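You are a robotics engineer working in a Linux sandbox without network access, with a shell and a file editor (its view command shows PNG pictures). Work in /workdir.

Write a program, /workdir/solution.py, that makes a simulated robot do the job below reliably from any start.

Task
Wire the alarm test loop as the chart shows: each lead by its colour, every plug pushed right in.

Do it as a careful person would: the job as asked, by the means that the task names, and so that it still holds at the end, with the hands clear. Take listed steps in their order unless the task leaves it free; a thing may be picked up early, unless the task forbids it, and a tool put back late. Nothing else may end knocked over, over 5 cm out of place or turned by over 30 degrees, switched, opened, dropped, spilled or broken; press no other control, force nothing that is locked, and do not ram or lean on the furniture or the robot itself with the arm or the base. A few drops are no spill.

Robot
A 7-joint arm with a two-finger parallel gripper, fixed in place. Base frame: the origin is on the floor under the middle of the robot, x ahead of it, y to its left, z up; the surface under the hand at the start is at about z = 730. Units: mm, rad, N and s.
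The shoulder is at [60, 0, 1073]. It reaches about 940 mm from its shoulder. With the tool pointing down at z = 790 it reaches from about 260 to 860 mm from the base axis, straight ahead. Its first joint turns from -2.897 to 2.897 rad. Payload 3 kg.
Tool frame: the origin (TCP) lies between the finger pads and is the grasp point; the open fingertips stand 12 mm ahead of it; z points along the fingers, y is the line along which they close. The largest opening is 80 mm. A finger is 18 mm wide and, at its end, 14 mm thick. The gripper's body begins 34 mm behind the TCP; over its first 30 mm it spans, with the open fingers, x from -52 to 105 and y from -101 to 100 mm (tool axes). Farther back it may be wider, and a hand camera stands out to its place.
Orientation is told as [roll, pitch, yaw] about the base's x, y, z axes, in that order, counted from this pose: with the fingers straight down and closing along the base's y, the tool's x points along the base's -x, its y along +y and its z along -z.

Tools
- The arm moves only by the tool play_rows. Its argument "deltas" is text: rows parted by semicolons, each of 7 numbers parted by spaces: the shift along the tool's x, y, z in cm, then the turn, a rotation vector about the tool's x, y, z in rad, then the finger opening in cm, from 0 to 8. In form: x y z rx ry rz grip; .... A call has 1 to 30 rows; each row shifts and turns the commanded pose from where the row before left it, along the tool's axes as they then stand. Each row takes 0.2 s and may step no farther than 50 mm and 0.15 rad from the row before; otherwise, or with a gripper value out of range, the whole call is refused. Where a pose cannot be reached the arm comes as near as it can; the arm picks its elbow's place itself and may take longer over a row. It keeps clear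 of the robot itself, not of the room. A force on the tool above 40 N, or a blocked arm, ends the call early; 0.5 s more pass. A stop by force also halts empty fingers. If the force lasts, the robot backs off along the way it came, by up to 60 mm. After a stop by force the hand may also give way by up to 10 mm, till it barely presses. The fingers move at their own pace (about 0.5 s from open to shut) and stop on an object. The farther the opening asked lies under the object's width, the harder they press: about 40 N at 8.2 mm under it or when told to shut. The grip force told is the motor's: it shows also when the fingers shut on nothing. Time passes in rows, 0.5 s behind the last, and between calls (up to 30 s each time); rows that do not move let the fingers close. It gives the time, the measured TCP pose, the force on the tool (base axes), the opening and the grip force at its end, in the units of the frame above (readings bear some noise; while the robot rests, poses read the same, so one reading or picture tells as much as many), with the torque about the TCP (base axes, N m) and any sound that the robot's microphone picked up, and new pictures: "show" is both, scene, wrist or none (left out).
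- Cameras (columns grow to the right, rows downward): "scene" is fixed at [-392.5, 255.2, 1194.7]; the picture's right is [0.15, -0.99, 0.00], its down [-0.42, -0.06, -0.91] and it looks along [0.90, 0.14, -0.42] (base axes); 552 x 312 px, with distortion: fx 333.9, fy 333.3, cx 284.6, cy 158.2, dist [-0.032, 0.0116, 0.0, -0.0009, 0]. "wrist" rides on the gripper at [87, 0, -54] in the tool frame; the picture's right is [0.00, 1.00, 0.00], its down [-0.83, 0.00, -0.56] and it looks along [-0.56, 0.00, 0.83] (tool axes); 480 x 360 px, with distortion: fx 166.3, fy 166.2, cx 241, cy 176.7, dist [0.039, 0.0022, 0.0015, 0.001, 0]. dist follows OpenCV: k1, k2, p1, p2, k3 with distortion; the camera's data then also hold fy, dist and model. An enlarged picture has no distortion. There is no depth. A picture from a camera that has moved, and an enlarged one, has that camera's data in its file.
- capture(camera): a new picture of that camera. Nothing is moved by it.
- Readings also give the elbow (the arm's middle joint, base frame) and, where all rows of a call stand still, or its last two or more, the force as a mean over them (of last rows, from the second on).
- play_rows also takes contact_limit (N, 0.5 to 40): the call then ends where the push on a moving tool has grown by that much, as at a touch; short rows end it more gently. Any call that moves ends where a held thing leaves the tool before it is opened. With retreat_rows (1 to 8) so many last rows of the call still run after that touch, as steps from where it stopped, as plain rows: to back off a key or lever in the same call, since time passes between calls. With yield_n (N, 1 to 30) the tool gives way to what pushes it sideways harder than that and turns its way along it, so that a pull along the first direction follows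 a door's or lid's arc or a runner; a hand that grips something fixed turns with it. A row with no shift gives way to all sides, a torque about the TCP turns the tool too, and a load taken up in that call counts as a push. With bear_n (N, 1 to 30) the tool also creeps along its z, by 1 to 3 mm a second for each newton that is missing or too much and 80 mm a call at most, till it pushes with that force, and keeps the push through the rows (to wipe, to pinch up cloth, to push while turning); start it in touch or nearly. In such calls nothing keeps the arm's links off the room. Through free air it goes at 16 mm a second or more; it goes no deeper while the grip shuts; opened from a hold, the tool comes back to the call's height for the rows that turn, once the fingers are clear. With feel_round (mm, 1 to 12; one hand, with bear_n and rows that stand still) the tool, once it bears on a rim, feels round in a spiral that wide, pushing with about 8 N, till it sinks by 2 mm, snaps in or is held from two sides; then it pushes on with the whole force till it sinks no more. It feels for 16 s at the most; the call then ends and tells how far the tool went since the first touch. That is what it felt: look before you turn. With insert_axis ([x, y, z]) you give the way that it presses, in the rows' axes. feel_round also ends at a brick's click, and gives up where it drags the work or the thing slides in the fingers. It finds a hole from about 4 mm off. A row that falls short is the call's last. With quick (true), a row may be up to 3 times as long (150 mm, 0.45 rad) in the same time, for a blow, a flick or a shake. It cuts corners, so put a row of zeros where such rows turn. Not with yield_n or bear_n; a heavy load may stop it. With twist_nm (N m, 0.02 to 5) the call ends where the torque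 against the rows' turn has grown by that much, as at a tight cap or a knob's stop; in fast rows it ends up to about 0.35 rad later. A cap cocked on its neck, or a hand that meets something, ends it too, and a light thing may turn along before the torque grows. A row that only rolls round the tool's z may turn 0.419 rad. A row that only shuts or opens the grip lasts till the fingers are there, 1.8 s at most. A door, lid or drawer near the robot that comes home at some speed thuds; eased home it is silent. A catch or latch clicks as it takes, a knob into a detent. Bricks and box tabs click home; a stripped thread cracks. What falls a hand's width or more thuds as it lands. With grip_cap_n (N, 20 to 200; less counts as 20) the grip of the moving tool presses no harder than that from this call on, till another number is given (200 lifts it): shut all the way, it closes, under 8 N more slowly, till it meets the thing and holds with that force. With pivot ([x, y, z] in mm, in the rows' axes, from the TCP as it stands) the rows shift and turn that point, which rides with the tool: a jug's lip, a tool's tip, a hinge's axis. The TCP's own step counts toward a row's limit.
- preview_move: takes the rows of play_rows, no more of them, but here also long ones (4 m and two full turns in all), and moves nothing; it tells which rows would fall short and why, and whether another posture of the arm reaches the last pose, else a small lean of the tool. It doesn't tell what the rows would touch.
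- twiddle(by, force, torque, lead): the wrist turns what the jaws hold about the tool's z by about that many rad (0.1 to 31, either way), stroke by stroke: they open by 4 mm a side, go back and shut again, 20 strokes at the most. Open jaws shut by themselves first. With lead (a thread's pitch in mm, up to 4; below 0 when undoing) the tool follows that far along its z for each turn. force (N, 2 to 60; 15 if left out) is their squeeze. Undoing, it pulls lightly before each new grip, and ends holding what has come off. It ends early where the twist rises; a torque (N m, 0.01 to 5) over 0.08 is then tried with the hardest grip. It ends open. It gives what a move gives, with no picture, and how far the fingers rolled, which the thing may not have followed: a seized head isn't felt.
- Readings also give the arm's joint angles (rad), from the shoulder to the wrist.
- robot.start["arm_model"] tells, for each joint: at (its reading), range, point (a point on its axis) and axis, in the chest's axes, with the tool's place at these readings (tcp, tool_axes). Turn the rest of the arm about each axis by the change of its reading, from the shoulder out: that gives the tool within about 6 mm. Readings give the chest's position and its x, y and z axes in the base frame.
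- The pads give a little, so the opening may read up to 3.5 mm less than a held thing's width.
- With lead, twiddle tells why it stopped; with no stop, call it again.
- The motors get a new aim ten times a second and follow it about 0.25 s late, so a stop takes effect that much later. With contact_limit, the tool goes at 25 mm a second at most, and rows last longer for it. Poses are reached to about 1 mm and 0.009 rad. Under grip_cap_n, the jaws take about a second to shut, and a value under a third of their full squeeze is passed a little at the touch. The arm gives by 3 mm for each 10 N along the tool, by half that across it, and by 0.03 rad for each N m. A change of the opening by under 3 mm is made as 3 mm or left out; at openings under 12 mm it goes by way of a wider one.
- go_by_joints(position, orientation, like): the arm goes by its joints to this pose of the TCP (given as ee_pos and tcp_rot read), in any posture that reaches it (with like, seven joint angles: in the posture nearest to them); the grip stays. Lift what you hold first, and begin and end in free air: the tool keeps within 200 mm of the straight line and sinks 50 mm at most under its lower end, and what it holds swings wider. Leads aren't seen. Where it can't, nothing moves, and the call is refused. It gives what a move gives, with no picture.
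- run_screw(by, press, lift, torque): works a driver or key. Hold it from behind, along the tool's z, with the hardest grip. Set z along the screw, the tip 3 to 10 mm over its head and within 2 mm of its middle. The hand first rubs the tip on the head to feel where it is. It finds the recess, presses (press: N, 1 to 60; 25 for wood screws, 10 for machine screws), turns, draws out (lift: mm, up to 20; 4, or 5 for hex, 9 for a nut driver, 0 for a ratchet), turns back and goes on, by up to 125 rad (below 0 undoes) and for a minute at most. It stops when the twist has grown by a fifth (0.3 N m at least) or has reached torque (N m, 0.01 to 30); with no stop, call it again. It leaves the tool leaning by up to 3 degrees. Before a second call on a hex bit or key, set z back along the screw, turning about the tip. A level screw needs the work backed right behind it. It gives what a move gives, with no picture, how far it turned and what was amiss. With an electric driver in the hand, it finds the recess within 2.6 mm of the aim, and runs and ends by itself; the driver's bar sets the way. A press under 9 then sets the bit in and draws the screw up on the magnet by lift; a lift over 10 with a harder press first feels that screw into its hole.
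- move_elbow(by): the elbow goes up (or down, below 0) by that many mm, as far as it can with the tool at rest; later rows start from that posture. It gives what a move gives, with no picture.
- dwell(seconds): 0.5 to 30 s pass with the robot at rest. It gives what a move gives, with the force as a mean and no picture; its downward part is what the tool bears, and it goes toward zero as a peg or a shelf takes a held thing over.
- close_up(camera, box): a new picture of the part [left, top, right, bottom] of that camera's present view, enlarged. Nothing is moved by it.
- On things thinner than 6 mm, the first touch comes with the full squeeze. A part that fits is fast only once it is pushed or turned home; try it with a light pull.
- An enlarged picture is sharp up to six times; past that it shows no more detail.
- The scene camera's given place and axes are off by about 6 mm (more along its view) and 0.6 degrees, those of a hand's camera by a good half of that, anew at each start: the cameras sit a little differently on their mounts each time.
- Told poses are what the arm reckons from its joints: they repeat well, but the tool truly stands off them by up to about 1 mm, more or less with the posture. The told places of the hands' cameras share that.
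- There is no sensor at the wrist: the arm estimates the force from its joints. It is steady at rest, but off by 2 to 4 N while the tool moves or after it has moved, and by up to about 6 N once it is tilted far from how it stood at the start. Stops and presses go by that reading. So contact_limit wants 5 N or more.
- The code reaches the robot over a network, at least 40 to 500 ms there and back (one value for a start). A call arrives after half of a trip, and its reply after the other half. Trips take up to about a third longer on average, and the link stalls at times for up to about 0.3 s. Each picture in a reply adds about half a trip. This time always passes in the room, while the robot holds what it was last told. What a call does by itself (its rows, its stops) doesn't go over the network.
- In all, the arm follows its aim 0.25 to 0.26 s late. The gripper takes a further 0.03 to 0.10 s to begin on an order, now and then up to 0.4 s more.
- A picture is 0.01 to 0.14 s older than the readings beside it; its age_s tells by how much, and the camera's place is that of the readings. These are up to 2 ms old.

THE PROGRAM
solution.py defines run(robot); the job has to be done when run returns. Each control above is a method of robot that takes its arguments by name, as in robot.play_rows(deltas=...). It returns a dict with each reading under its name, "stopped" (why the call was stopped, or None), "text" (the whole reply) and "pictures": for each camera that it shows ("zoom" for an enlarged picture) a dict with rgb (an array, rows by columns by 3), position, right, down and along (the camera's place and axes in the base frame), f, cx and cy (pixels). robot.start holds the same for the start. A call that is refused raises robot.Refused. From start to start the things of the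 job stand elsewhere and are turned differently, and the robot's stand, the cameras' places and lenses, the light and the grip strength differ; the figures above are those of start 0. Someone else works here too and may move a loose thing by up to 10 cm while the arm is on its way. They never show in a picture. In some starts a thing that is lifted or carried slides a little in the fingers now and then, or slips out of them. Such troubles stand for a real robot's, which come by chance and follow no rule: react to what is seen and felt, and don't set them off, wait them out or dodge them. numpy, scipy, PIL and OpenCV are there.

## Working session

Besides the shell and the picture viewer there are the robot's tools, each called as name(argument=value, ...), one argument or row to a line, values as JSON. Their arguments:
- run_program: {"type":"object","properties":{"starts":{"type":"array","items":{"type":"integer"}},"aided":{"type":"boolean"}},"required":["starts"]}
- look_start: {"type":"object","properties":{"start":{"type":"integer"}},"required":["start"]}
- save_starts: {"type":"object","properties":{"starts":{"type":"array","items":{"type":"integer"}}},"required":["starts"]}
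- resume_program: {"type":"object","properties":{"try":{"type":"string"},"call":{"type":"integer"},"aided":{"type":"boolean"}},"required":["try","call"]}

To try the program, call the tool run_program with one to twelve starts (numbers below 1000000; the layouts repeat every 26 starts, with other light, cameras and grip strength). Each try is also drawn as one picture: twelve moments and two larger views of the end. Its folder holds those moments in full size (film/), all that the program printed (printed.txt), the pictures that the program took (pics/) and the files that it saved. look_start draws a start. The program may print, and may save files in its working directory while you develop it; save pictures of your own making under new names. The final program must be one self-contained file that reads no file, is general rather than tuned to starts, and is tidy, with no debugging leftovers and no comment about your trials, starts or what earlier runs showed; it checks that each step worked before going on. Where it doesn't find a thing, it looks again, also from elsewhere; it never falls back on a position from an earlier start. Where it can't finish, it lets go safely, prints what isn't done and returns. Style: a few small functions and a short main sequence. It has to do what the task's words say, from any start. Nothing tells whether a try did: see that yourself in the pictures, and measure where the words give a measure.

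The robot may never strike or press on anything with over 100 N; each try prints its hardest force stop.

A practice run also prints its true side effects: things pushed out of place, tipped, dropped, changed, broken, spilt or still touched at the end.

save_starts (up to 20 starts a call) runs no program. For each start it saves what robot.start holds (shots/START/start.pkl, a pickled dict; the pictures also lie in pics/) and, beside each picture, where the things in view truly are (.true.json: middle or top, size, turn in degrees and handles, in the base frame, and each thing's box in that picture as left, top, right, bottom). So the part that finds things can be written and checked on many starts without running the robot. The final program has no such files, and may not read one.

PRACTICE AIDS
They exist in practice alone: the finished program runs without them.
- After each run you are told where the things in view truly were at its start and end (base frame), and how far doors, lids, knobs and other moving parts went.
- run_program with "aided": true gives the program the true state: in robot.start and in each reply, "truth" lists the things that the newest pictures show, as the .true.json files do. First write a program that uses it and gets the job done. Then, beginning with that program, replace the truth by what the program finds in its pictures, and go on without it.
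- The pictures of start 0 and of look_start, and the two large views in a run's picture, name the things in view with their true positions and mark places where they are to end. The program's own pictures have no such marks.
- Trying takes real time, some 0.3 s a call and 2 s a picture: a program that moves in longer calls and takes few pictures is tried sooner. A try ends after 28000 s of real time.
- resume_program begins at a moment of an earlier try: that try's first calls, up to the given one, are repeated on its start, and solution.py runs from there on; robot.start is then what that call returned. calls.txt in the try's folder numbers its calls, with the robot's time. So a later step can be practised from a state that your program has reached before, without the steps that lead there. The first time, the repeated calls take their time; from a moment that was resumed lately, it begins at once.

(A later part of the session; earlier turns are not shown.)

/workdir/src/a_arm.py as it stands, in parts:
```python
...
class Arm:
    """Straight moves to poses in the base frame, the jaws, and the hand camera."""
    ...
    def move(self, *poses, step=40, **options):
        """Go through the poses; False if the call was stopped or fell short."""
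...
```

View /workdir/dev/m.png

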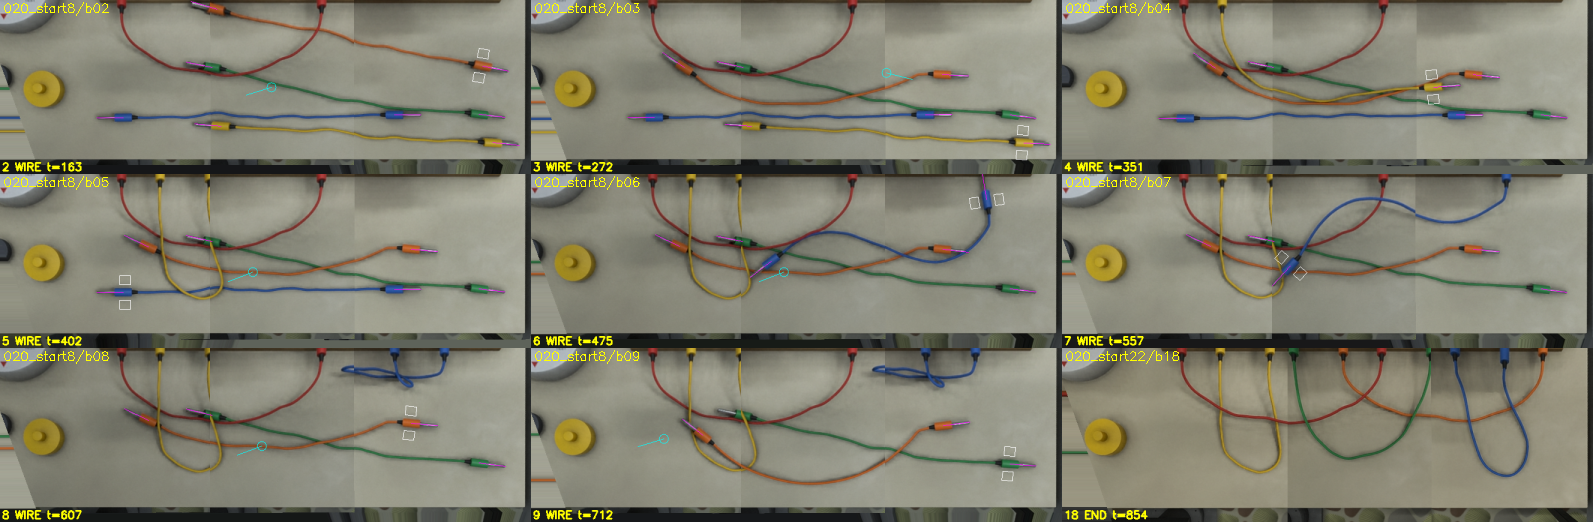

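```bash
cd /workdir && cat src/a_arm.py > solution.py && cat >> solution.py <<'E'

def run(robot):
    arm = Arm(robot); arm.opening = 0
    Y = np.array([0, 1.0, 0]); p0 = arm.pos.copy()
    def show(tag): print(tag, (arm.pos - p0).round(1), 'aim', (arm.aim[0] - p0).round(1), arm.force.round(1), np.round(arm.reply['wrist_torque'], 2), arm.reply.get('heard'), str(arm.reply['stopped'])[:30])
    arm.move(arm.aim, arm.aim); show('rest'); zero = arm.force
    for k in range(12):
        f = arm.force - zero
        side = f * [1, 0, 1] * 0.15
        ahead = np.clip((22 + f[1]) / 3.0, 0, 3)
        arm.move((arm.aim[0] + side + ahead * Y, arm.aim[1]), step=2); show('own %d' % k)
        if arm.snaps: break
E
```

```text
(no output)
```

resume_program(
  try="020_start22",
  call=332,
)

```text
start 22: the program ran to its end; ended at 674 s after 9 calls; force stops 0; side effects: blue lead b is still touched; picture: runs/021_start22/film.png
truly, at the start (base frame, mm): red lead middle [377.0, 446.0, 733.0]; red plug middle [144.0, 422.0, 737.0], turned 96.0 degrees; red plug middle [603.0, 404.0, 739.0], turned 65.0 degrees; yellow lead middle [526.0, 300.0, 733.0]; yellow plug middle [291.0, 278.0, 737.0], turned 96.0 degrees; yellow plug middle [761.0, 325.0, 737.0], turned 96.0 degrees; green lead middle [433.0, 385.0, 733.0]; green plug middle [669.0, 391.0, 737.0], turned 92.0 degrees; blue lead middle [425.0, 324.0, 733.0]; blue plug middle [661.0, 328.0, 737.0], turned 91.0 degrees; orange lead middle [540.0, 473.0, 734.0]; orange plug middle [308.0, 432.0, 737.0], turned 100.0 degrees; orange plug middle [774.0, 505.0, 737.0], turned 98.0 degrees
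truly, at the end (base frame, mm): red lead middle [327.0, 423.0, 748.0]; red plug middle [165.0, 516.0, 761.0], turned 0.0 degrees; yellow lead middle [272.0, 389.0, 741.0]; yellow plug middle [298.0, 516.0, 761.0], turned 0.0 degrees; yellow plug middle [223.0, 516.0, 761.0], turned 180.0 degrees; green lead middle [457.0, 396.0, 743.0]; green plug middle [564.0, 516.0, 761.0], turned 0.0 degrees; green plug middle [356.0, 516.0, 761.0], turned -180.0 degrees; blue lead middle [553.0, 370.0, 738.0]; blue plug middle [334.0, 351.0, 738.0], turned 57.0 degrees; blue plug middle [697.0, 516.0, 761.0], turned -178.0 degrees; orange lead middle [596.0, 426.0, 741.0]; orange plug middle [755.0, 516.0, 761.0], turned 0.0 degrees; orange plug middle [431.0, 516.0, 761.0], turned -180.0 degrees; blue zone module middle [1065.0, 480.0, 750.0], turned 0.0 degrees; yellow zone module middle [1065.0, 562.0, 750.0], turned 0.0 degrees
rest [0. 0. 0.] aim [0. 0. 0.] [0.9 0.  0.8] [0.05 0.28 0.11] None None
own 0 [0.1 0.4 0.2] aim [0. 3. 0.] [-2.4 -6.5  1.9] [-0.01  0.29  0.14] None None
own 1 [0.1 1.1 0.4] aim [-0.5  6.   0.2] [ -3.5 -11.5   2.4] [-0.06  0.3   0.18] None None
own 2 [0.1 2.1 0.4] aim [-1.2  9.   0.4] [ -3.2 -15.2   3.2] [0.01 0.36 0.23] None None
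own 3 [-0.1  3.   0.3] aim [-1.8 11.2  0.7] [ -4.2 -19.4   4.9] [-0.02  0.34  0.3 ] None None
own 4 [-0.5  6.4  0.4] aim [-2.5 12.1  1.4] [ 1.8 -9.5 -0.1] [-0.23  0.22  0.07] None None
own 5 [-0.3  9.2  0.2] aim [-2.4 15.1  1.2] [  0.6 -10.8   0.9] [-0.19  0.21  0.07] None None
own 6 [-0.3 12.9  0.4] aim [-2.4 18.1  1.2] [ -0.7 -10.1   0.9] [-0.11  0.24  0.1 ] snap None
```

```bash
cd /workdir && ls && ls src dev runs | head -100 && wc -l src/*.py && cat dev/build.sh
```

```text
__pycache__
dev
pics
runs
shots
solution.py
src
start0
dev:
base.py
build.sh
geo.py
hand.py
lay.py
ld.py
m.png
m2.png
mont.py
sc0.png
sc1.png
src_017
sum.py
t_survey.py
t_x.py
w0.png
w1.png
x1.py
x2.py
x3.py
x4.py
x5.py
x6.py

runs:
003_start0
004_start0
005_start0
006_start0
007_start0
008_start0
009_start0
010_start0
011_start0
011_start12
011_start5
012_start1
012_start10
012_start11
012_start13
012_start14
012_start2
012_start3
012_start4
012_start6
012_start7
012_start8
012_start9
013_start2
014_start2
015_start2
016_start10
016_start4
017_start0
017_start1
017_start2
017_start3
017_start4
017_start5
018_start3
018_start4
019_start3
019_start4
020_start12
020_start15
020_start17
020_start18
020_start19
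020_start21
020_start22
020_start23
020_start3
020_start8
021_start22

src:
a_arm.py
b_row.py
c_sight.py
d_plan.py
e_job.py
z_debug.py
  180 src/a_arm.py
   91 src/b_row.py
  183 src/c_sight.py
  180 src/d_plan.py
  375 src/e_job.py
   40 src/z_debug.py
 1049 total
cd /workdir && cat src/[a-z]_*.py > solution.py && python3 -m pyflakes solution.py 2>/dev/null; python3 -m py_compile solution.py
```

```bash
cd /workdir && cat src/a_arm.py src/b_row.py
```

```text
"""Wire the alarm test loop: read the chart, then push each lead's plugs into their sockets."""
from collections import Counter, namedtuple
from copy import copy
from functools import partial
from itertools import product

import cv2
import numpy as np
from scipy import ndimage, optimize
from scipy.spatial.transform import Rotation

DEG = np.pi / 180
UP = np.array([0.0, 0.0, 1.0])
TOOL_DOWN = np.diag([-1.0, 1.0, -1.0])
SHOULDER = (60.0, 0.0, 0.0)


# ---------------------------------------------------------------- geometry

def turn(axis, angle):
    return Rotation.from_euler(axis, angle).as_matrix()


def heading(yaw):
    return np.array([np.cos(yaw), np.sin(yaw), 0.0])


def wrap(angle):
    return (angle + np.pi) % (2 * np.pi) - np.pi


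def tool(yaw, lean=0.0, roll=0.0):
    """Tool axes: the camera faces yaw, the fingers lean that way, and all rolls about that line."""
    return turn('z', yaw) @ turn('x', roll) @ TOOL_DOWN @ turn('y', -lean)


def yaw_of(rot):
    return np.arctan2(-rot[0, 1], rot[1, 1])


def grid(xs, ys):
    """Points (x, y, 0), rows along ys and columns along xs."""
    x, y = np.meshgrid(xs, ys)
    return np.stack([x, y, np.zeros_like(x)], -1).astype(float)


class View:
    """A picture of the hand camera, its told pose set right by a small shift and turn."""

    def __init__(self, picture, fix):
        self.picture = picture
        self.rgb = picture['rgb']
        axes = np.array([picture[k] for k in ('right', 'down', 'along')]).T
        self.eye = picture['position'] + axes @ fix[:3]
        self.axes = axes @ Rotation.from_rotvec(fix[3:]).as_matrix()

    def project(self, points):
        p, local = self.picture, (np.asarray(points) - self.eye) @ self.axes
        depth = np.maximum(local[..., 2], 1e-3)
        x, y = np.clip(local[..., 0] / depth, -9, 9), np.clip(local[..., 1] / depth, -9, 9)
        k1, k2, p1, p2, k3 = p.get('dist', np.zeros(5))
        r = x * x + y * y
        gain = 1 + r * (k1 + r * (k2 + r * k3))
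        u = x * gain + 2 * p1 * x * y + p2 * (r + 2 * x * x)
        v = y * gain + 2 * p2 * x * y + p1 * (r + 2 * y * y)
        return np.stack([p['cx'] + p['f'] * u, p['cy'] + p.get('fy', p['f']) * v], -1)

    def sees(self, points, margin=0):
        uv = self.project(points)
        return ((uv >= margin) & (uv <= np.array(self.rgb.shape[1::-1]) - 1 - margin)).all(-1)

    def sample(self, points, image=None):
        """The picture, or a map of its size, at a two-dimensional array of points."""
        uv = self.project(points).astype(np.float32)
        return cv2.remap(self.rgb if image is None else image, uv[..., 0], uv[..., 1],
                         cv2.INTER_LINEAR, borderMode=cv2.BORDER_REPLICATE)

    def around(self, point, reach, factor):
        """The pixels within reach of a point, enlarged."""
        p, corner = self.picture, self.project(point) - reach
        warp = np.c_[np.eye(2), -corner] * factor
        part = copy(self)
        part.rgb = cv2.warpAffine(self.rgb, warp, (2 * reach * factor,) * 2, flags=cv2.INTER_CUBIC)
        part.picture = dict(p, cx=(p['cx'] - corner[0]) * factor, cy=(p['cy'] - corner[1]) * factor,
                            f=p['f'] * factor, fy=p.get('fy', p['f']) * factor)
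        return part


# ---------------------------------------------------------------- the arm

class Arm:
    """Straight moves to poses in the base frame, the jaws, and the hand camera."""

    def __init__(self, robot):
        self.robot = robot
        self.fix = np.zeros(6)
        self.opening, self.snaps = 80.0, 0
        self.note(robot.start)
        self.aim = self.pos, self.rot
        self.shoulder = np.add(robot.start['chest position'], SHOULDER)
        lens = self.look().picture
        self.lens = dict(lens, position=self.rot.T @ (lens['position'] - self.pos),
                         **{k: self.rot.T @ lens[k] for k in ('right', 'down', 'along')})

    def note(self, reply):
        self.reply = reply
        self.pos = np.array(reply['ee_pos'], float)
        self.rot = turn('xyz', reply['tcp_rot']) @ TOOL_DOWN
        self.gap = reply['finger_gap']
        self.snaps += 'snap' in str(reply.get('heard'))
        self.force = np.array(reply.get('mean force', reply['wrist_force']), float)

    def rows(self, poses, step, swing=0.14):
        """Rows from the commanded pose through the poses, each with the pose that it ends at."""
        (pos, rot), rows = self.aim, []
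        for goal, axes in poses:
            spin = Rotation.from_matrix(rot.T @ axes).as_rotvec()
            count = int(np.ceil(max(np.linalg.norm(goal - pos) / step, np.linalg.norm(spin) / swing, 1)))
            shift = (goal - pos) / count
            for _ in range(count):
                numbers = np.r_[rot.T @ shift / 10, spin / count, self.opening / 10]
                pos, rot = pos + shift, rot @ Rotation.from_rotvec(spin / count).as_matrix()
                rows.append((' '.join('%.5f' % n for n in numbers), (pos, rot)))
        return rows

    def move(self, *poses, step=40, **options):
        """Go through the poses; False if the call was stopped or fell short."""
        rows = self.rows(poses, step)
        for first in range(0, len(rows), 30):
            part = rows[first:first + 30]
            self.note(self.robot.play_rows(deltas=';'.join(text for text, _ in part), **options))
            self.aim = part[-1][1]
            if self.reply['stopped'] or any(key.startswith('out of reach') for key in self.reply):
                self.aim = self.pos, self.rot
                return False
        return True

    def swing_to(self, pos, rot):
        """Go by the joints, to the posture with the elbow up and the wrist unflipped."""
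        ray = pos - self.shoulder
        azimuth = np.arctan2(ray[1], ray[0])
        like = [azimuth, 0.4, 0.0, 2.1, 0.0, 0.9, azimuth - self.unwound(pos, yaw_of(rot))]
        angles = Rotation.from_matrix(rot @ TOOL_DOWN).as_euler('xyz')
        try:
            self.note(self.robot.go_by_joints(position=pos.tolist(), orientation=angles.tolist(), like=like))
        except self.robot.Refused:
            return False
        arrived = not self.reply['stopped'] and np.linalg.norm(self.pos - pos) < 5
        self.aim = (pos, rot) if arrived else (self.pos, self.rot)
        return arrived

    def unwound(self, pos, yaw):
        """The yaw, counted from the middle of the last joint's range there without crossing its ends."""
        middle = np.arctan2(*(pos - self.shoulder)[1::-1]) + 45 * DEG
        return middle + wrap(yaw - middle)

    def within_reach(self, pos, rot, spare=0.0):
        """Whether the pose leaves the elbow a little bent and the last joint short of its ends."""
        ray = pos - 207 * rot[:, 2] - self.shoulder
        along = ray @ rot[:, 2]
        spin = wrap(yaw_of(rot) - np.arctan2(ray[1], ray[0]) - 45 * DEG)
        return np.hypot(along, np.sqrt(ray @ ray - along ** 2) - 88) < 708 - spare and abs(spin) < 150 * DEG

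    def jaws(self, opening):
        self.opening = opening
        self.move(self.aim, self.aim)

    def look(self, box=None):
        if box is None:
            return View(self.robot.capture(camera='wrist')['pictures']['wrist'], self.fix)
        reply = self.robot.close_up(camera='wrist', box=[int(b) for b in box])
        return View(reply['pictures']['zoom'], self.fix)

    def look_at(self, point, zoom):
        """An enlarged picture with the point as near its middle as can be."""
        full = np.array(self.lens['rgb'].shape[1::-1])
        size = np.round(full / zoom)
        middle = View(self.lens, self.fix).project(self.rot.T @ (point - self.pos))
        corner = np.clip(np.round(middle - size / 2), 0, full - size)
        return self.look([*corner, *(corner + size)])


# ---------------------------------------------------------------- the row of sockets

DEVICE_PITCH, SOCKET_PAIR = 133.0, 58.0
SOCKET_X = np.array([(i // 2 - 2) * DEVICE_PITCH + (i % 2 - 0.5) * SOCKET_PAIR for i in range(10)])
SOCKET_HEIGHT, SOCKET_RADIUS = 31.0, 7.3
BENCH_TOP = 730.0
FACING = np.pi / 2


class Row:
    """The devices' frame: x along the row, y into the sockets, z up from the bench top."""

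    def __init__(self, x, y, z, angle):
        self.numbers = np.array([x, y, z, angle])
        self.origin, self.angle, self.axes = self.numbers[:3], angle, turn('z', angle)
        self.inward = self.axes[:, 1]
        self.sockets = self.to_base(np.c_[SOCKET_X, np.zeros(10), np.full(10, SOCKET_HEIGHT)])

    def to_base(self, points):
        return self.origin + np.asarray(points) @ self.axes.T

    def to_row(self, points):
        return (np.asarray(points) - self.origin) @ self.axes

    def pose(self, point, yaw=FACING, lean=0.0, roll=0.0):
        """A tool pose that is given in this frame."""
        return self.to_base(point), tool(self.angle + yaw, lean, roll)


def spot_row(view, yaw):
    """A rough Row from one far view: ten dark spots, spaced as the sockets are, facing the camera."""
    level = BENCH_TOP + SOCKET_HEIGHT
    flat = grid(np.arange(-520, 520, 2), np.arange(20, 460, 2)) @ turn('z', yaw - np.pi / 2).T
    points = flat + np.r_[view.eye[:2], level]
    light = np.log(view.sample(points).max(-1) + 8.0)
    dark = ndimage.grey_closing(ndimage.gaussian_filter(light, 1), 13) - ndimage.gaussian_filter(light, 1)
    dark = ndimage.gaussian_filter(dark, 1.5) - ndimage.gaussian_filter(dark, 6)
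    peaks = (dark == ndimage.maximum_filter(dark, 9)) & (dark > 0.06) & view.sees(points)
    spots = points[peaks][np.argsort(-dark[peaks])[:200], :2]
    best, best_score = None, 7.0
    for i, j in ((0, 9), (1, 8), (0, 7), (2, 9)):
        span = spots[None] - spots[:, None]
        length = np.linalg.norm(span, axis=-1)
        fitting = (abs(length / (SOCKET_X[j] - SOCKET_X[i]) - 1) < 0.03) & (span @ heading(yaw - np.pi / 2)[:2] > length / 2)
        for a, b in zip(*np.nonzero(fitting)):
            places = spots[a] + np.outer(SOCKET_X - SOCKET_X[i], span[a, b]) / (SOCKET_X[j] - SOCKET_X[i])
            misses = np.linalg.norm(places[:, None] - spots, axis=-1).min(1)
            score = np.exp(-(misses / 6) ** 2).sum() - 20 * abs(length[a, b] / (SOCKET_X[j] - SOCKET_X[i]) - 1)
            if score > best_score:
                best, best_score = Row(*places.mean(0), BENCH_TOP, np.arctan2(*span[a, b][::-1])), score
    return best


def see_socket(view, row, index, reach):
    """Where on the devices' face an empty socket shows, within reach of where the row has it."""
    socket, cell = row.sockets[index], 0.4
    ray = socket - view.eye
    if not view.sees(socket, 14) or ray @ row.inward < 0.4 * np.linalg.norm(ray):
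        return None
    side = np.arange(-26, 27) * cell
    pattern = np.clip(np.hypot(*np.meshgrid(side, side)) - SOCKET_RADIUS + 0.5, 0, 1).astype(np.float32)
    wide = np.arange(-26 - int(reach / cell), 27 + int(reach / cell)) * cell
    face = np.array([row.axes[:, 0], UP, row.inward])
    patch = view.sample(socket + grid(wide, wide) @ face).mean(-1).astype(np.float32)
    match = cv2.matchTemplate(patch, pattern, cv2.TM_CCOEFF_NORMED)
    if match.max() < 0.7:
        return None
    peak = np.array(ndimage.center_of_mass(np.maximum(match - match.max() + 0.05, 0)))
    return socket + (wide[26] + cell * peak[::-1]) @ face[:2]


def socket_marks(view, row, reach):
    """(socket, pixel) for each empty socket that shows."""
    places = [see_socket(view, row, index, reach) for index in range(len(SOCKET_X))]
    return [(index, view.project(place)) for index, place in enumerate(places) if place is not None]


def fit_row(sightings, row):
    """The Row and the camera's mounting error that best explain the sockets seen, and the misfit."""
    def misfit(numbers):
        sockets = Row(*numbers[:4]).sockets
        errors = [(View(picture, numbers[4:]).project(sockets[[i for i, _ in marks]]) - [m for _, m in marks])
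                  * 170 / picture['f'] / 0.25 for picture, marks in sightings if marks]
        return np.r_[np.concatenate(errors).ravel(), (numbers[2] - BENCH_TOP) / 0.03,
                     numbers[4:7] / [3.0, 3.0, 6.0], numbers[7:] / 0.006]

    fit = optimize.least_squares(misfit, np.r_[row.numbers, np.zeros(6)], loss='soft_l1', x_scale='jac')
    return Row(*fit.x[:4]), fit.x[4:], np.median(abs(fit.fun))
```

```bash
cd /workdir && cat src/c_sight.py src/d_plan.py
```

```text
# ---------------------------------------------------------------- colours and the chart

COLOURS = ('red', 'orange', 'yellow', 'green', 'blue')
HUES = np.array([-1.0, 22.0, 47.0, 145.0, 221.0])
DIMMEST = np.array([0.35, 0.7, 0.7, 0.3, 0.35])


def shades(rgb, white):
    """Hue, saturation and brightness, with white taken for neutral and of brightness one."""
    return np.moveaxis(cv2.cvtColor((rgb / white).astype(np.float32), cv2.COLOR_RGB2HSV), -1, 0)


def paint(rgb, white, dimmest=DIMMEST, palest=0.4):
    """For each pixel the index of the lead colour that it has, or -1."""
    hue, saturation, value = shades(rgb, white)
    off = abs((hue[..., None] - HUES + 180) % 360 - 180)
    colour = off.argmin(-1)
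    return np.where((off.min(-1) < 28) & (saturation > palest) & (value > dimmest[colour]), colour, -1)


def read_chart(view, row):
    """The colour for each socket: the line across the chart's ten wire ends. None if unreadable."""
    wall = grid(np.arange(-330, 330), np.arange(90, 420))[..., [0, 2, 1]] + [0, 200, 0]
    points = row.to_base(wall)
    seen, rgb = view.sees(points), view.sample(points)
    if not seen.any():
        return None
    white = np.median(rgb[seen & (rgb.sum(-1) >= np.percentile(rgb[seen].sum(-1), 70))], axis=0)
    votes = Counter()
    for line in np.where(seen, paint(rgb, white, DIMMEST * 0.7, 0.28), -1):
        runs, count = ndimage.label(line >= 0)
        runs = [np.nonzero(runs == n + 1)[0] for n in range(count)]
        runs = [run for run in runs if len(run) > 2]
        order = tuple(int(np.bincount(line[run]).argmax()) for run in runs)
        steps = np.diff([run.mean() for run in runs])
        if sorted(order) == sorted(2 * list(range(5))) and steps.max() < 2 * steps.min():
            votes[order] += 1
    best = votes.most_common(1)
    return best[0][0] if best and best[0][1] >= 4 else None


# ---------------------------------------------------------------- plugs and cords on the bench

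RADIUS, HALF, PIN, BOOT = 7.0, 14.0, 30.0, 10.0
CELLS = grid(np.arange(-500, 385), np.arange(-290, 0))

Plug = namedtuple('Plug', 'colour at yaw')


def frame(yaw):
    """Rows: ahead, to the left, up."""
    return turn('z', yaw).T


def lookup(cells, points):
    """A map of the bench at points of the row's frame; zero outside it."""
    index = np.moveaxis(points[..., 1::-1] - CELLS[0, 0, 1::-1], -1, 0)
    return ndimage.map_coordinates(cells, index, order=1)


def bulky_things(colour, seen):
    """Where patches of one colour lie that are too wide to be part of a lead."""
    disc, solid = cv2.getStructuringElement(cv2.MORPH_ELLIPSE, (33, 33)), np.zeros(seen.shape, bool)
    for index in range(len(COLOURS)):
        patches = ndimage.binary_closing(colour == index, iterations=2) | ~seen
        solid |= cv2.morphologyEx(patches.astype(np.uint8), cv2.MORPH_OPEN, disc) > 0
    return ndimage.binary_dilation(solid & (colour >= 0), iterations=4)


class Bench:
    """The bench from above, in the row's frame: where each colour lies, and the plugs.

    plugged tells for each socket with a plug in it how far that stands out; plugs are the loose ones.
    """

    def __init__(self, views, row, white, chart):
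        gaps = [seat_gap(views, row, socket, colour, white) for socket, colour in enumerate(chart)]
        self.plugged = {socket: gap for socket, gap in enumerate(gaps) if gap is not None}
        points = row.to_base(CELLS + RADIUS * UP)
        far = np.array([np.where(v.sees(points), np.linalg.norm(points - v.eye, axis=-1), np.inf) for v in views])
        rgb = np.take_along_axis(np.array([v.sample(points) for v in views]), far.argmin(0)[None, ..., None], 0)[0]
        seen = np.isfinite(far.min(0))
        colour = np.where(seen & (CELLS[..., 1] < -3), paint(rgb, white), -1)
        self.bulky = bulky_things(np.where(seen, paint(rgb, white, DIMMEST * 0.4), -1), seen)
        colour[self.bulky] = -1
        self.masks = [(colour == c).astype(np.float32) for c in range(len(COLOURS))]
        self.dark = np.clip((0.6 - shades(rgb, white)[2]) * 5, 0, 1) * (colour < 0)
        self.rgb = rgb  # debug
        self.plugs = [plug for c in range(len(COLOURS))
                      for plug in self.find_plugs(c, [s for s in self.plugged if chart[s] == c])]
        self.cords = (colour >= 0).astype(np.float32)
        for plug in self.plugs:
            local = abs((CELLS - plug.at) @ frame(plug.yaw).T)
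            self.cords[(local[..., 0] < HALF + 5) & (local[..., 1] < RADIUS + 4) & (colour == plug.colour)] = 0

    def likeness(self, colour, at, yaw):
        """How well a barrel with its boot and cord explains the map at each of the points."""
        def share(cells, along, across):
            return lookup(cells, at[..., None, :] + grid(along, across).reshape(-1, 3) @ frame(yaw)).mean(-1)

        own = self.masks[colour]
        return (share(own, np.arange(-13, 14, 2), np.arange(-6, 7, 2))
                - 0.5 * share(own, np.arange(-12, 13, 3), [-13, -9, 9, 13]) - 0.2 * share(own, [-17, 17, 20], [-5, 0, 5])
                + 0.2 * share(self.dark, [-18, -20, -22], [-1, 1]) + 0.2 * share(own, [-27, -30, -33], [0]))

    def find_plugs(self, colour, taken):
        """The loose plugs of the lead that has plugs in the taken sockets."""
        full = ndimage.gaussian_filter(self.masks[colour], 5)
        near, found = grid(np.arange(-9, 10, 1.5), np.arange(-9, 10, 1.5)).reshape(-1, 3), []
        for seed in CELLS[(full == ndimage.maximum_filter(full, 15)) & (full > 0.55)]:
            yaws = np.arange(0, 360, 12) * DEG
            scores = np.array([self.likeness(colour, seed + near, yaw) for yaw in yaws])
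            turned, place = np.unravel_index(scores.argmax(), scores.shape)
            start = np.r_[(seed + near[place])[:2], yaws[turned]]
            score, (x, y, yaw) = climb(lambda p: self.likeness(colour, np.r_[p[:2], 0], p[2]), start, [1, 1, 0.08])
            found.append((score, Plug(colour, np.array([x, y, RADIUS]), wrap(yaw))))
        plugs = []
        for score, plug in sorted(found, key=lambda f: -f[0]):
            plugged = any(abs(plug.at[0] - SOCKET_X[s]) < 25 and plug.at[1] > -20 - self.plugged[s] for s in taken)
            if score > 0.8 and not plugged and all(np.linalg.norm(plug.at - p.at) > 12 for p in plugs):
                plugs.append(plug)
        return plugs[:2 - len(taken)]

    def follow(self, colour, at, yaw, length):
        """Points 6 mm apart along a cord, from at onward, as far as it shows."""
        points, lost, swings = [], 0, np.arange(-40, 41, 5) * DEG
        soft = ndimage.gaussian_filter(self.masks[colour], 1)
        while len(points) * 6 < length and lost < 6:
            rays = np.array([at + np.outer(np.arange(3, 20, 2), heading(yaw + s)) for s in swings])
            cover = lookup(soft, rays).mean(-1) - 0.15 * abs(swings)
            yaw += swings[cover.argmax()]
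            at = at + 6 * heading(yaw)
            lost = lost + 1 if lookup(self.masks[colour], at[None])[0] < 0.5 else 0
            points.append(at)
        return np.array(points[:len(points) - lost]).reshape(-1, 3)


def climb(score, start, steps):
    """The best score near start, and where it is."""
    simplex = np.vstack([start, start + np.diag(steps)])
    best = optimize.minimize(lambda p: -score(p), start, method='Nelder-Mead',
                             options=dict(initial_simplex=simplex, xatol=0.01, fatol=1e-4, maxfev=300))
    return -best.fun, best.x


def silhouette(view, centre, axis):
    """The pixels that a barrel fills, seen from behind."""
    side = np.cross(axis, UP) / np.linalg.norm(np.cross(axis, UP))
    angles = np.arange(0, 360, 15) * DEG
    ring = np.outer(np.cos(angles), side) + np.outer(np.sin(angles), np.cross(side, axis))
    shape = np.zeros(view.rgb.shape[:2], np.uint8)
    for fill, ends in ((1, ((HALF, 6.85), (-HALF, 6.85))), (0, ((-HALF, 3.9), (-HALF - BOOT, 2.8)))):
        rims = np.vstack([centre + along * axis + radius * ring for along, radius in ends])
        cv2.fillConvexPoly(shape, cv2.convexHull(np.round(view.project(rims) * 16).astype(np.int32)), fill, shift=4)
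    return shape


def fit_barrel(view, mask, pose_of, starts, steps):
    """The numbers whose barrel (centre, axis = pose_of(numbers)) best fills the mask, and how well."""
    area = float(silhouette(view, *pose_of(starts[0])).sum()) + 1
    gain = (2 * mask - 1).astype(np.float32)

    def score(numbers):
        return cv2.sumElems(gain * silhouette(view, *pose_of(numbers)))[0] / area

    numbers = max(starts, key=score)
    for scale in (1.0, 0.4):
        _, numbers = climb(score, numbers, np.array(steps) * scale)
    shape = silhouette(view, *pose_of(numbers)) > 0
    return numbers, mask[shape].mean() if shape.any() else 0.0



def seat_gap(views, row, socket, colour, white):
    """How far a barrel of that colour stands off the socket's face; None if the socket holds none."""
    home = row.sockets[socket] - HALF * row.inward
    view = min(views, key=lambda v: np.linalg.norm(v.eye - home)).around(home - 12 * row.inward, 36, 4)
    mask = paint(view.rgb, white, DIMMEST * 0.4) == colour
    (gap, aside), filled = fit_barrel(view, mask, lambda p: (home + row.axes @ [p[1], -p[0], 0], row.inward),
                                      [np.array([gap, 0.0]) for gap in range(0, 25, 2)], [1, 0.5])
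    if 0.5 < filled < 0.9 or filled > 0.5 and not -3 < gap < 0.5: log('seat', socket, gap, aside, filled)
    return gap if filled > 0.8 and abs(aside) < 3 and -4 < gap < 25 else None

# ---------------------------------------------------------------- room for the hand

Grasp = namedtuple('Grasp', 'cost at yaw lean roll opening')
Drag = namedtuple('Drag', 'cost at yaw lean shift')

HOIST, HIGH, CARRY, HOVER = 500.0, 200.0, 95.0, 55.0
DEEP, SHALLOW, PRESSING = 1.6, 5.0, 1.7
FINGER_ROOM = 7.0
LEANS = np.array([10, 15, 20, 25]) * DEG


def tip_drop(lean):
    """How far the lowest edge of the fingertips lies under the TCP."""
    return 12 * np.cos(lean) + 9 * np.sin(lean)


def hold_point(lean):
    """Where along the barrel the TCP leaves the fingers room before the socket's face."""
    return HALF - FINGER_ROOM - 9 * np.cos(lean) - 12 * np.sin(lean)


def grip_in_socket(socket, gap, lean, roll):
    """Where the TCP is when it holds a plug that stands out of the socket by gap."""
    held = np.array([0, hold_point(lean) - HALF - gap, DEEP + tip_drop(lean) - RADIUS])
    return [SOCKET_X[socket], 0, SOCKET_HEIGHT] + turn('y', roll) @ held


def laying_path(landing):
    """Where the hand goes to lay a hanging lead from the landing on, and the yaw that it keeps."""
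    yaw = landing.yaw + np.pi
    steps = ((10, HOIST), (10, 465), (45, 435), (130, 380), (250, 265))
    return [landing.at * [1, 1, 0] + along * heading(yaw) + height * UP for along, height in steps], yaw


def clearance(points, at, rot, opening):
    """How near the hand comes to the points. Its parts are boxes that reach back along the tool."""
    inner = opening / 2 if opening else -9
    back, front, near, far, tip = np.array([[-9, 9, inner, opening / 2 + 15, 12],
                                            [-11, 11, inner, opening / 2 + 32, -8],
                                            [-21, 21, -99, 101, -34],
                                            [-52, 0, -99, 22, -45],
                                            [0, 105, -99, 28, -46]]).T
    x, y, z = ((points - at) @ rot).T[..., None]
    return np.max([back - x, x - front, near - abs(y), abs(y) - far, z - tip], 0).min(initial=99)


def ridge(xs, profile):
    """Points of a (y, z) profile, drawn out along the row."""
    return np.array([(x, y, z) for x in xs for y, z in profile], float)


DEVICES = np.vstack([
    ridge(np.arange(-330, 331, 6), [(-4, 10), (0, 25), (0, 42), (0, 58), (14, 70), (14, 81), (40, 96), (40, 110)]),
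    ridge(np.arange(230, 303, 6), [(18, 88), (25, 96), (32, 106)]),
    ridge(np.arange(-540, -400, 6), [(-40, 15), (-40, 30), (-30, 44), (0, 44)])])


def plug_points(at, yaw):
    """Points on the upper half of a plug."""
    arc = np.array([[0, np.cos(a), np.sin(a)] for a in np.arange(0, 181, 45) * DEG])
    rings = [(along, RADIUS) for along in np.linspace(-HALF, HALF, 8)]
    rings += [(along, 3.4) for along in np.r_[-HALF - BOOT:-HALF:4, HALF + 4:HALF + PIN + 1:4]]
    return at + np.vstack([radius * arc + [along, 0, 0] for along, radius in rings]) @ frame(yaw)


class Planner:
    """Chooses grasps and drags that the arm reaches and that keep the hand off other things."""

    def __init__(self, arm, row, bench, chance):
        self.arm, self.row, self.bench, self.chance = arm, row, bench, chance
        seated = [plug_points([SOCKET_X[s], -HALF - gap, SOCKET_HEIGHT], FACING) for s, gap in bench.plugged.items()]
        self.fixed = np.vstack([DEVICES, CELLS[::4, ::4][bench.bulky[::4, ::4]] + 30 * UP, *seated])

    def loose(self, but=None):
        return np.vstack([np.zeros((0, 3))] + [plug_points(p.at, p.yaw) for p in self.bench.plugs if p is not but])

    def free(self, at, yaw, lean, roll, opening, margin=3.0):
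        return (self.arm.within_reach(*self.row.pose(at, yaw, lean, roll))
                and clearance(self.fixed, at, tool(yaw, lean, roll), opening) > margin)

    def roll_at(self, socket, lean):
        """The least roll with which a plug held at this lean can be pushed home, or None."""
        for roll in np.array([0, -8, 8, -14, -18, -22, -25]) * DEG:
            if self.free(grip_in_socket(socket, 0, lean, roll), FACING, lean, roll, 24, 2.0):
                return roll
        return None

    def regrasp(self, socket):
        """The way to take hold of the plug that is in a socket, or None."""
        for lean in LEANS:
            roll = self.roll_at(socket, lean)
            if roll is not None:
                at = grip_in_socket(socket, max(self.bench.plugged[socket], 0), lean, roll)
                return Grasp(0, at, FACING, lean, roll, 24)
        return None

    def cords_near(self, at, yaw, along, across):
        """The square millimetres of cord in a patch on both sides of a line."""
        return lookup(self.bench.cords, at + grid(along, np.r_[-across, across]) @ frame(yaw)).sum()

    def covered(self, plug):
        return (self.cords_near(plug.at, plug.yaw, np.arange(-12, 13), np.arange(0.5, 5)) > 12
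                or self.cords_near(plug.at, plug.yaw, np.arange(HALF + 5, HALF + PIN - 3), np.array([0.5])) > 4)

    def grasp(self, plug, socket):
        """The best way to take the plug by its barrel so that it can go to the socket, or None."""
        if self.covered(plug):
            return None
        near, options = np.vstack([self.loose(plug), plug_points(plug.at, plug.yaw)]), []
        near = near[np.linalg.norm(near - plug.at, axis=1) < 130]
        for lean in LEANS:
            roll = self.roll_at(socket, lean)
            if roll is None:
                continue
            for skew, opening in product(np.array([0, -12, 12, -24, 24, -36, 36]) * DEG, (21, 26, 32, 40)):
                yaw = plug.yaw + skew
                middle = plug.at + 7 * abs(skew) * heading(plug.yaw)
                cords = self.cords_near(middle, yaw, np.arange(-13, 12), np.arange(6, opening / 2 + 17))
                at = middle + hold_point(lean) * heading(yaw)
                at[2] = (SHALLOW if cords > 6 else DEEP) + tip_drop(lean)
                room = clearance(near, at, tool(yaw, lean), opening)
                if room > 1.8 and self.free(at, yaw, lean, 0, opening):
                    cost = (abs(skew) * 7 + lean * 5 + abs(roll) * 4 + opening * 0.02 + 0.4 * max(5 - room, 0)
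                            + (cords > 6) * (0.6 + 2 * lean + 3 * abs(skew)) + cords * 0.004)
                    options.append(Grasp(cost, at, yaw, lean, roll, opening))
        return min(options, key=lambda option: option.cost, default=None)

    def landings(self, colour, sockets):
        """(cost, socket, Plug): a lead's first socket, and where its far plug may then be laid."""
        others = [plug_points(p.at, p.yaw)[::3] for p in self.bench.plugs if p.colour != colour]
        others = np.vstack([self.fixed[self.fixed[:, 1] < -45], np.full((1, 3), 999), *others])
        cords = self.bench.cords * (1 - self.bench.masks[colour])
        for (socket, side), y, span in product(zip(sockets, (1, -1)), range(-122, -166, -6), (400, 380, 360, 340)):
            ray = np.array([side * np.sqrt(span ** 2 - (y + 38) ** 2), y + 38, 0])
            landing = Plug(colour, ray + [SOCKET_X[socket], -38, RADIUS], np.arctan2(ray[1], ray[0]))
            path, yaw = laying_path(landing)
            if -300 < landing.at[0] < 290 and self.arm.within_reach(*self.row.pose(path[0], yaw, LEANS[0]), 12):
                room = np.linalg.norm((others - landing.at - 10 * heading(landing.yaw))[:, :2], axis=1).min()
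                under = lookup(cords, landing.at + grid(np.arange(-30, 25, 2), np.arange(-24, 25, 2)) @ frame(yaw)).mean()
                cost = 0.1 * max(70 - room, 0) + 10 * under + 0.01 * (400 - span) + 0.02 * abs(y + 140)
                yield cost + 0.5 * self.chance.random(), socket, landing

    def drag(self, plug):
        """The best way to put the shut fingers on the plug's cord and draw it into the open, or None."""
        loose, holds = self.loose(), []
        cord = self.bench.follow(plug.colour, plug.at - (HALF + BOOT) * heading(plug.yaw), plug.yaw + np.pi, 150)
        for (count, point), yaw, (lean, inset) in product(enumerate(cord), np.arange(0, 181, 15) * DEG,
                                                          ((6 * DEG, 7), (14 * DEG, 4), (22 * DEG, 2.5), (22 * DEG, 6))):
            at = point - (12 * np.sin(lean) - 9 * np.cos(lean) + inset) * heading(yaw)
            at[2] = PRESSING + tip_drop(lean)
            if lookup(self.bench.masks[plug.colour], point[None])[0] > 0.5:
                patch = point + grid(np.arange(-inset - 2, 20 - inset), np.arange(-16, 17)) @ frame(yaw)
                strange = (lookup(self.bench.cords, patch) - lookup(self.bench.masks[plug.colour], patch)).clip(0).sum()
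                cost = 0.5 * count + 3 * lean + abs(yaw - FACING) + 0.04 * strange + (lean > 0.3) * 0.4 * inset
                holds.append((cost + self.chance.random(), at, yaw, lean))
        for cost, at, yaw, lean in sorted(holds, key=lambda hold: hold[0]):
            if self.free(at + 2 * UP, yaw, lean, 0, 0, 2.5) and clearance(loose, at, tool(yaw, lean), 0) > 2:
                ways = self.ways_out(plug, at, yaw, lean)
                if ways:
                    more, shift = min(ways, key=lambda way: way[0])
                    return Drag(cost + more, at, yaw, lean, shift)
        return None

    def ways_out(self, plug, at, yaw, lean):
        """(cost, shift) of the straight drags that are free from this hold."""
        others, ways = self.loose(plug), []
        for angle, length in product(np.arange(0, 360, 22.5) * DEG, range(40, 131, 15)):
            shift = length * heading(angle)
            goal, path = plug.at + shift, np.outer(np.linspace(0.2, 1, 5), shift)
            astray = np.linalg.norm(goal[:2] - np.clip(goal[:2], [-320, -210], [290, -114]))
            if astray > 60 or not all(self.free(at + 2 * UP + step, yaw, lean, 0, 0, 2.5) for step in path):
                continue
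            swept = (path[:, None] + [at, plug.at, plug.at + 30 * heading(plug.yaw)]).reshape(-1, 1, 3)
            bumps = (np.linalg.norm((others - swept)[..., :2], axis=-1).min(0) < 18).sum()
            crowd = (np.linalg.norm((others - goal)[:, :2], axis=-1) < 36).sum()
            ways.append((0.3 * astray + 0.04 * length + 0.04 * bumps + 0.05 * crowd
                         + 0.05 * max(shift @ heading(plug.yaw), 0) + self.chance.random(), shift))
        return ways
```

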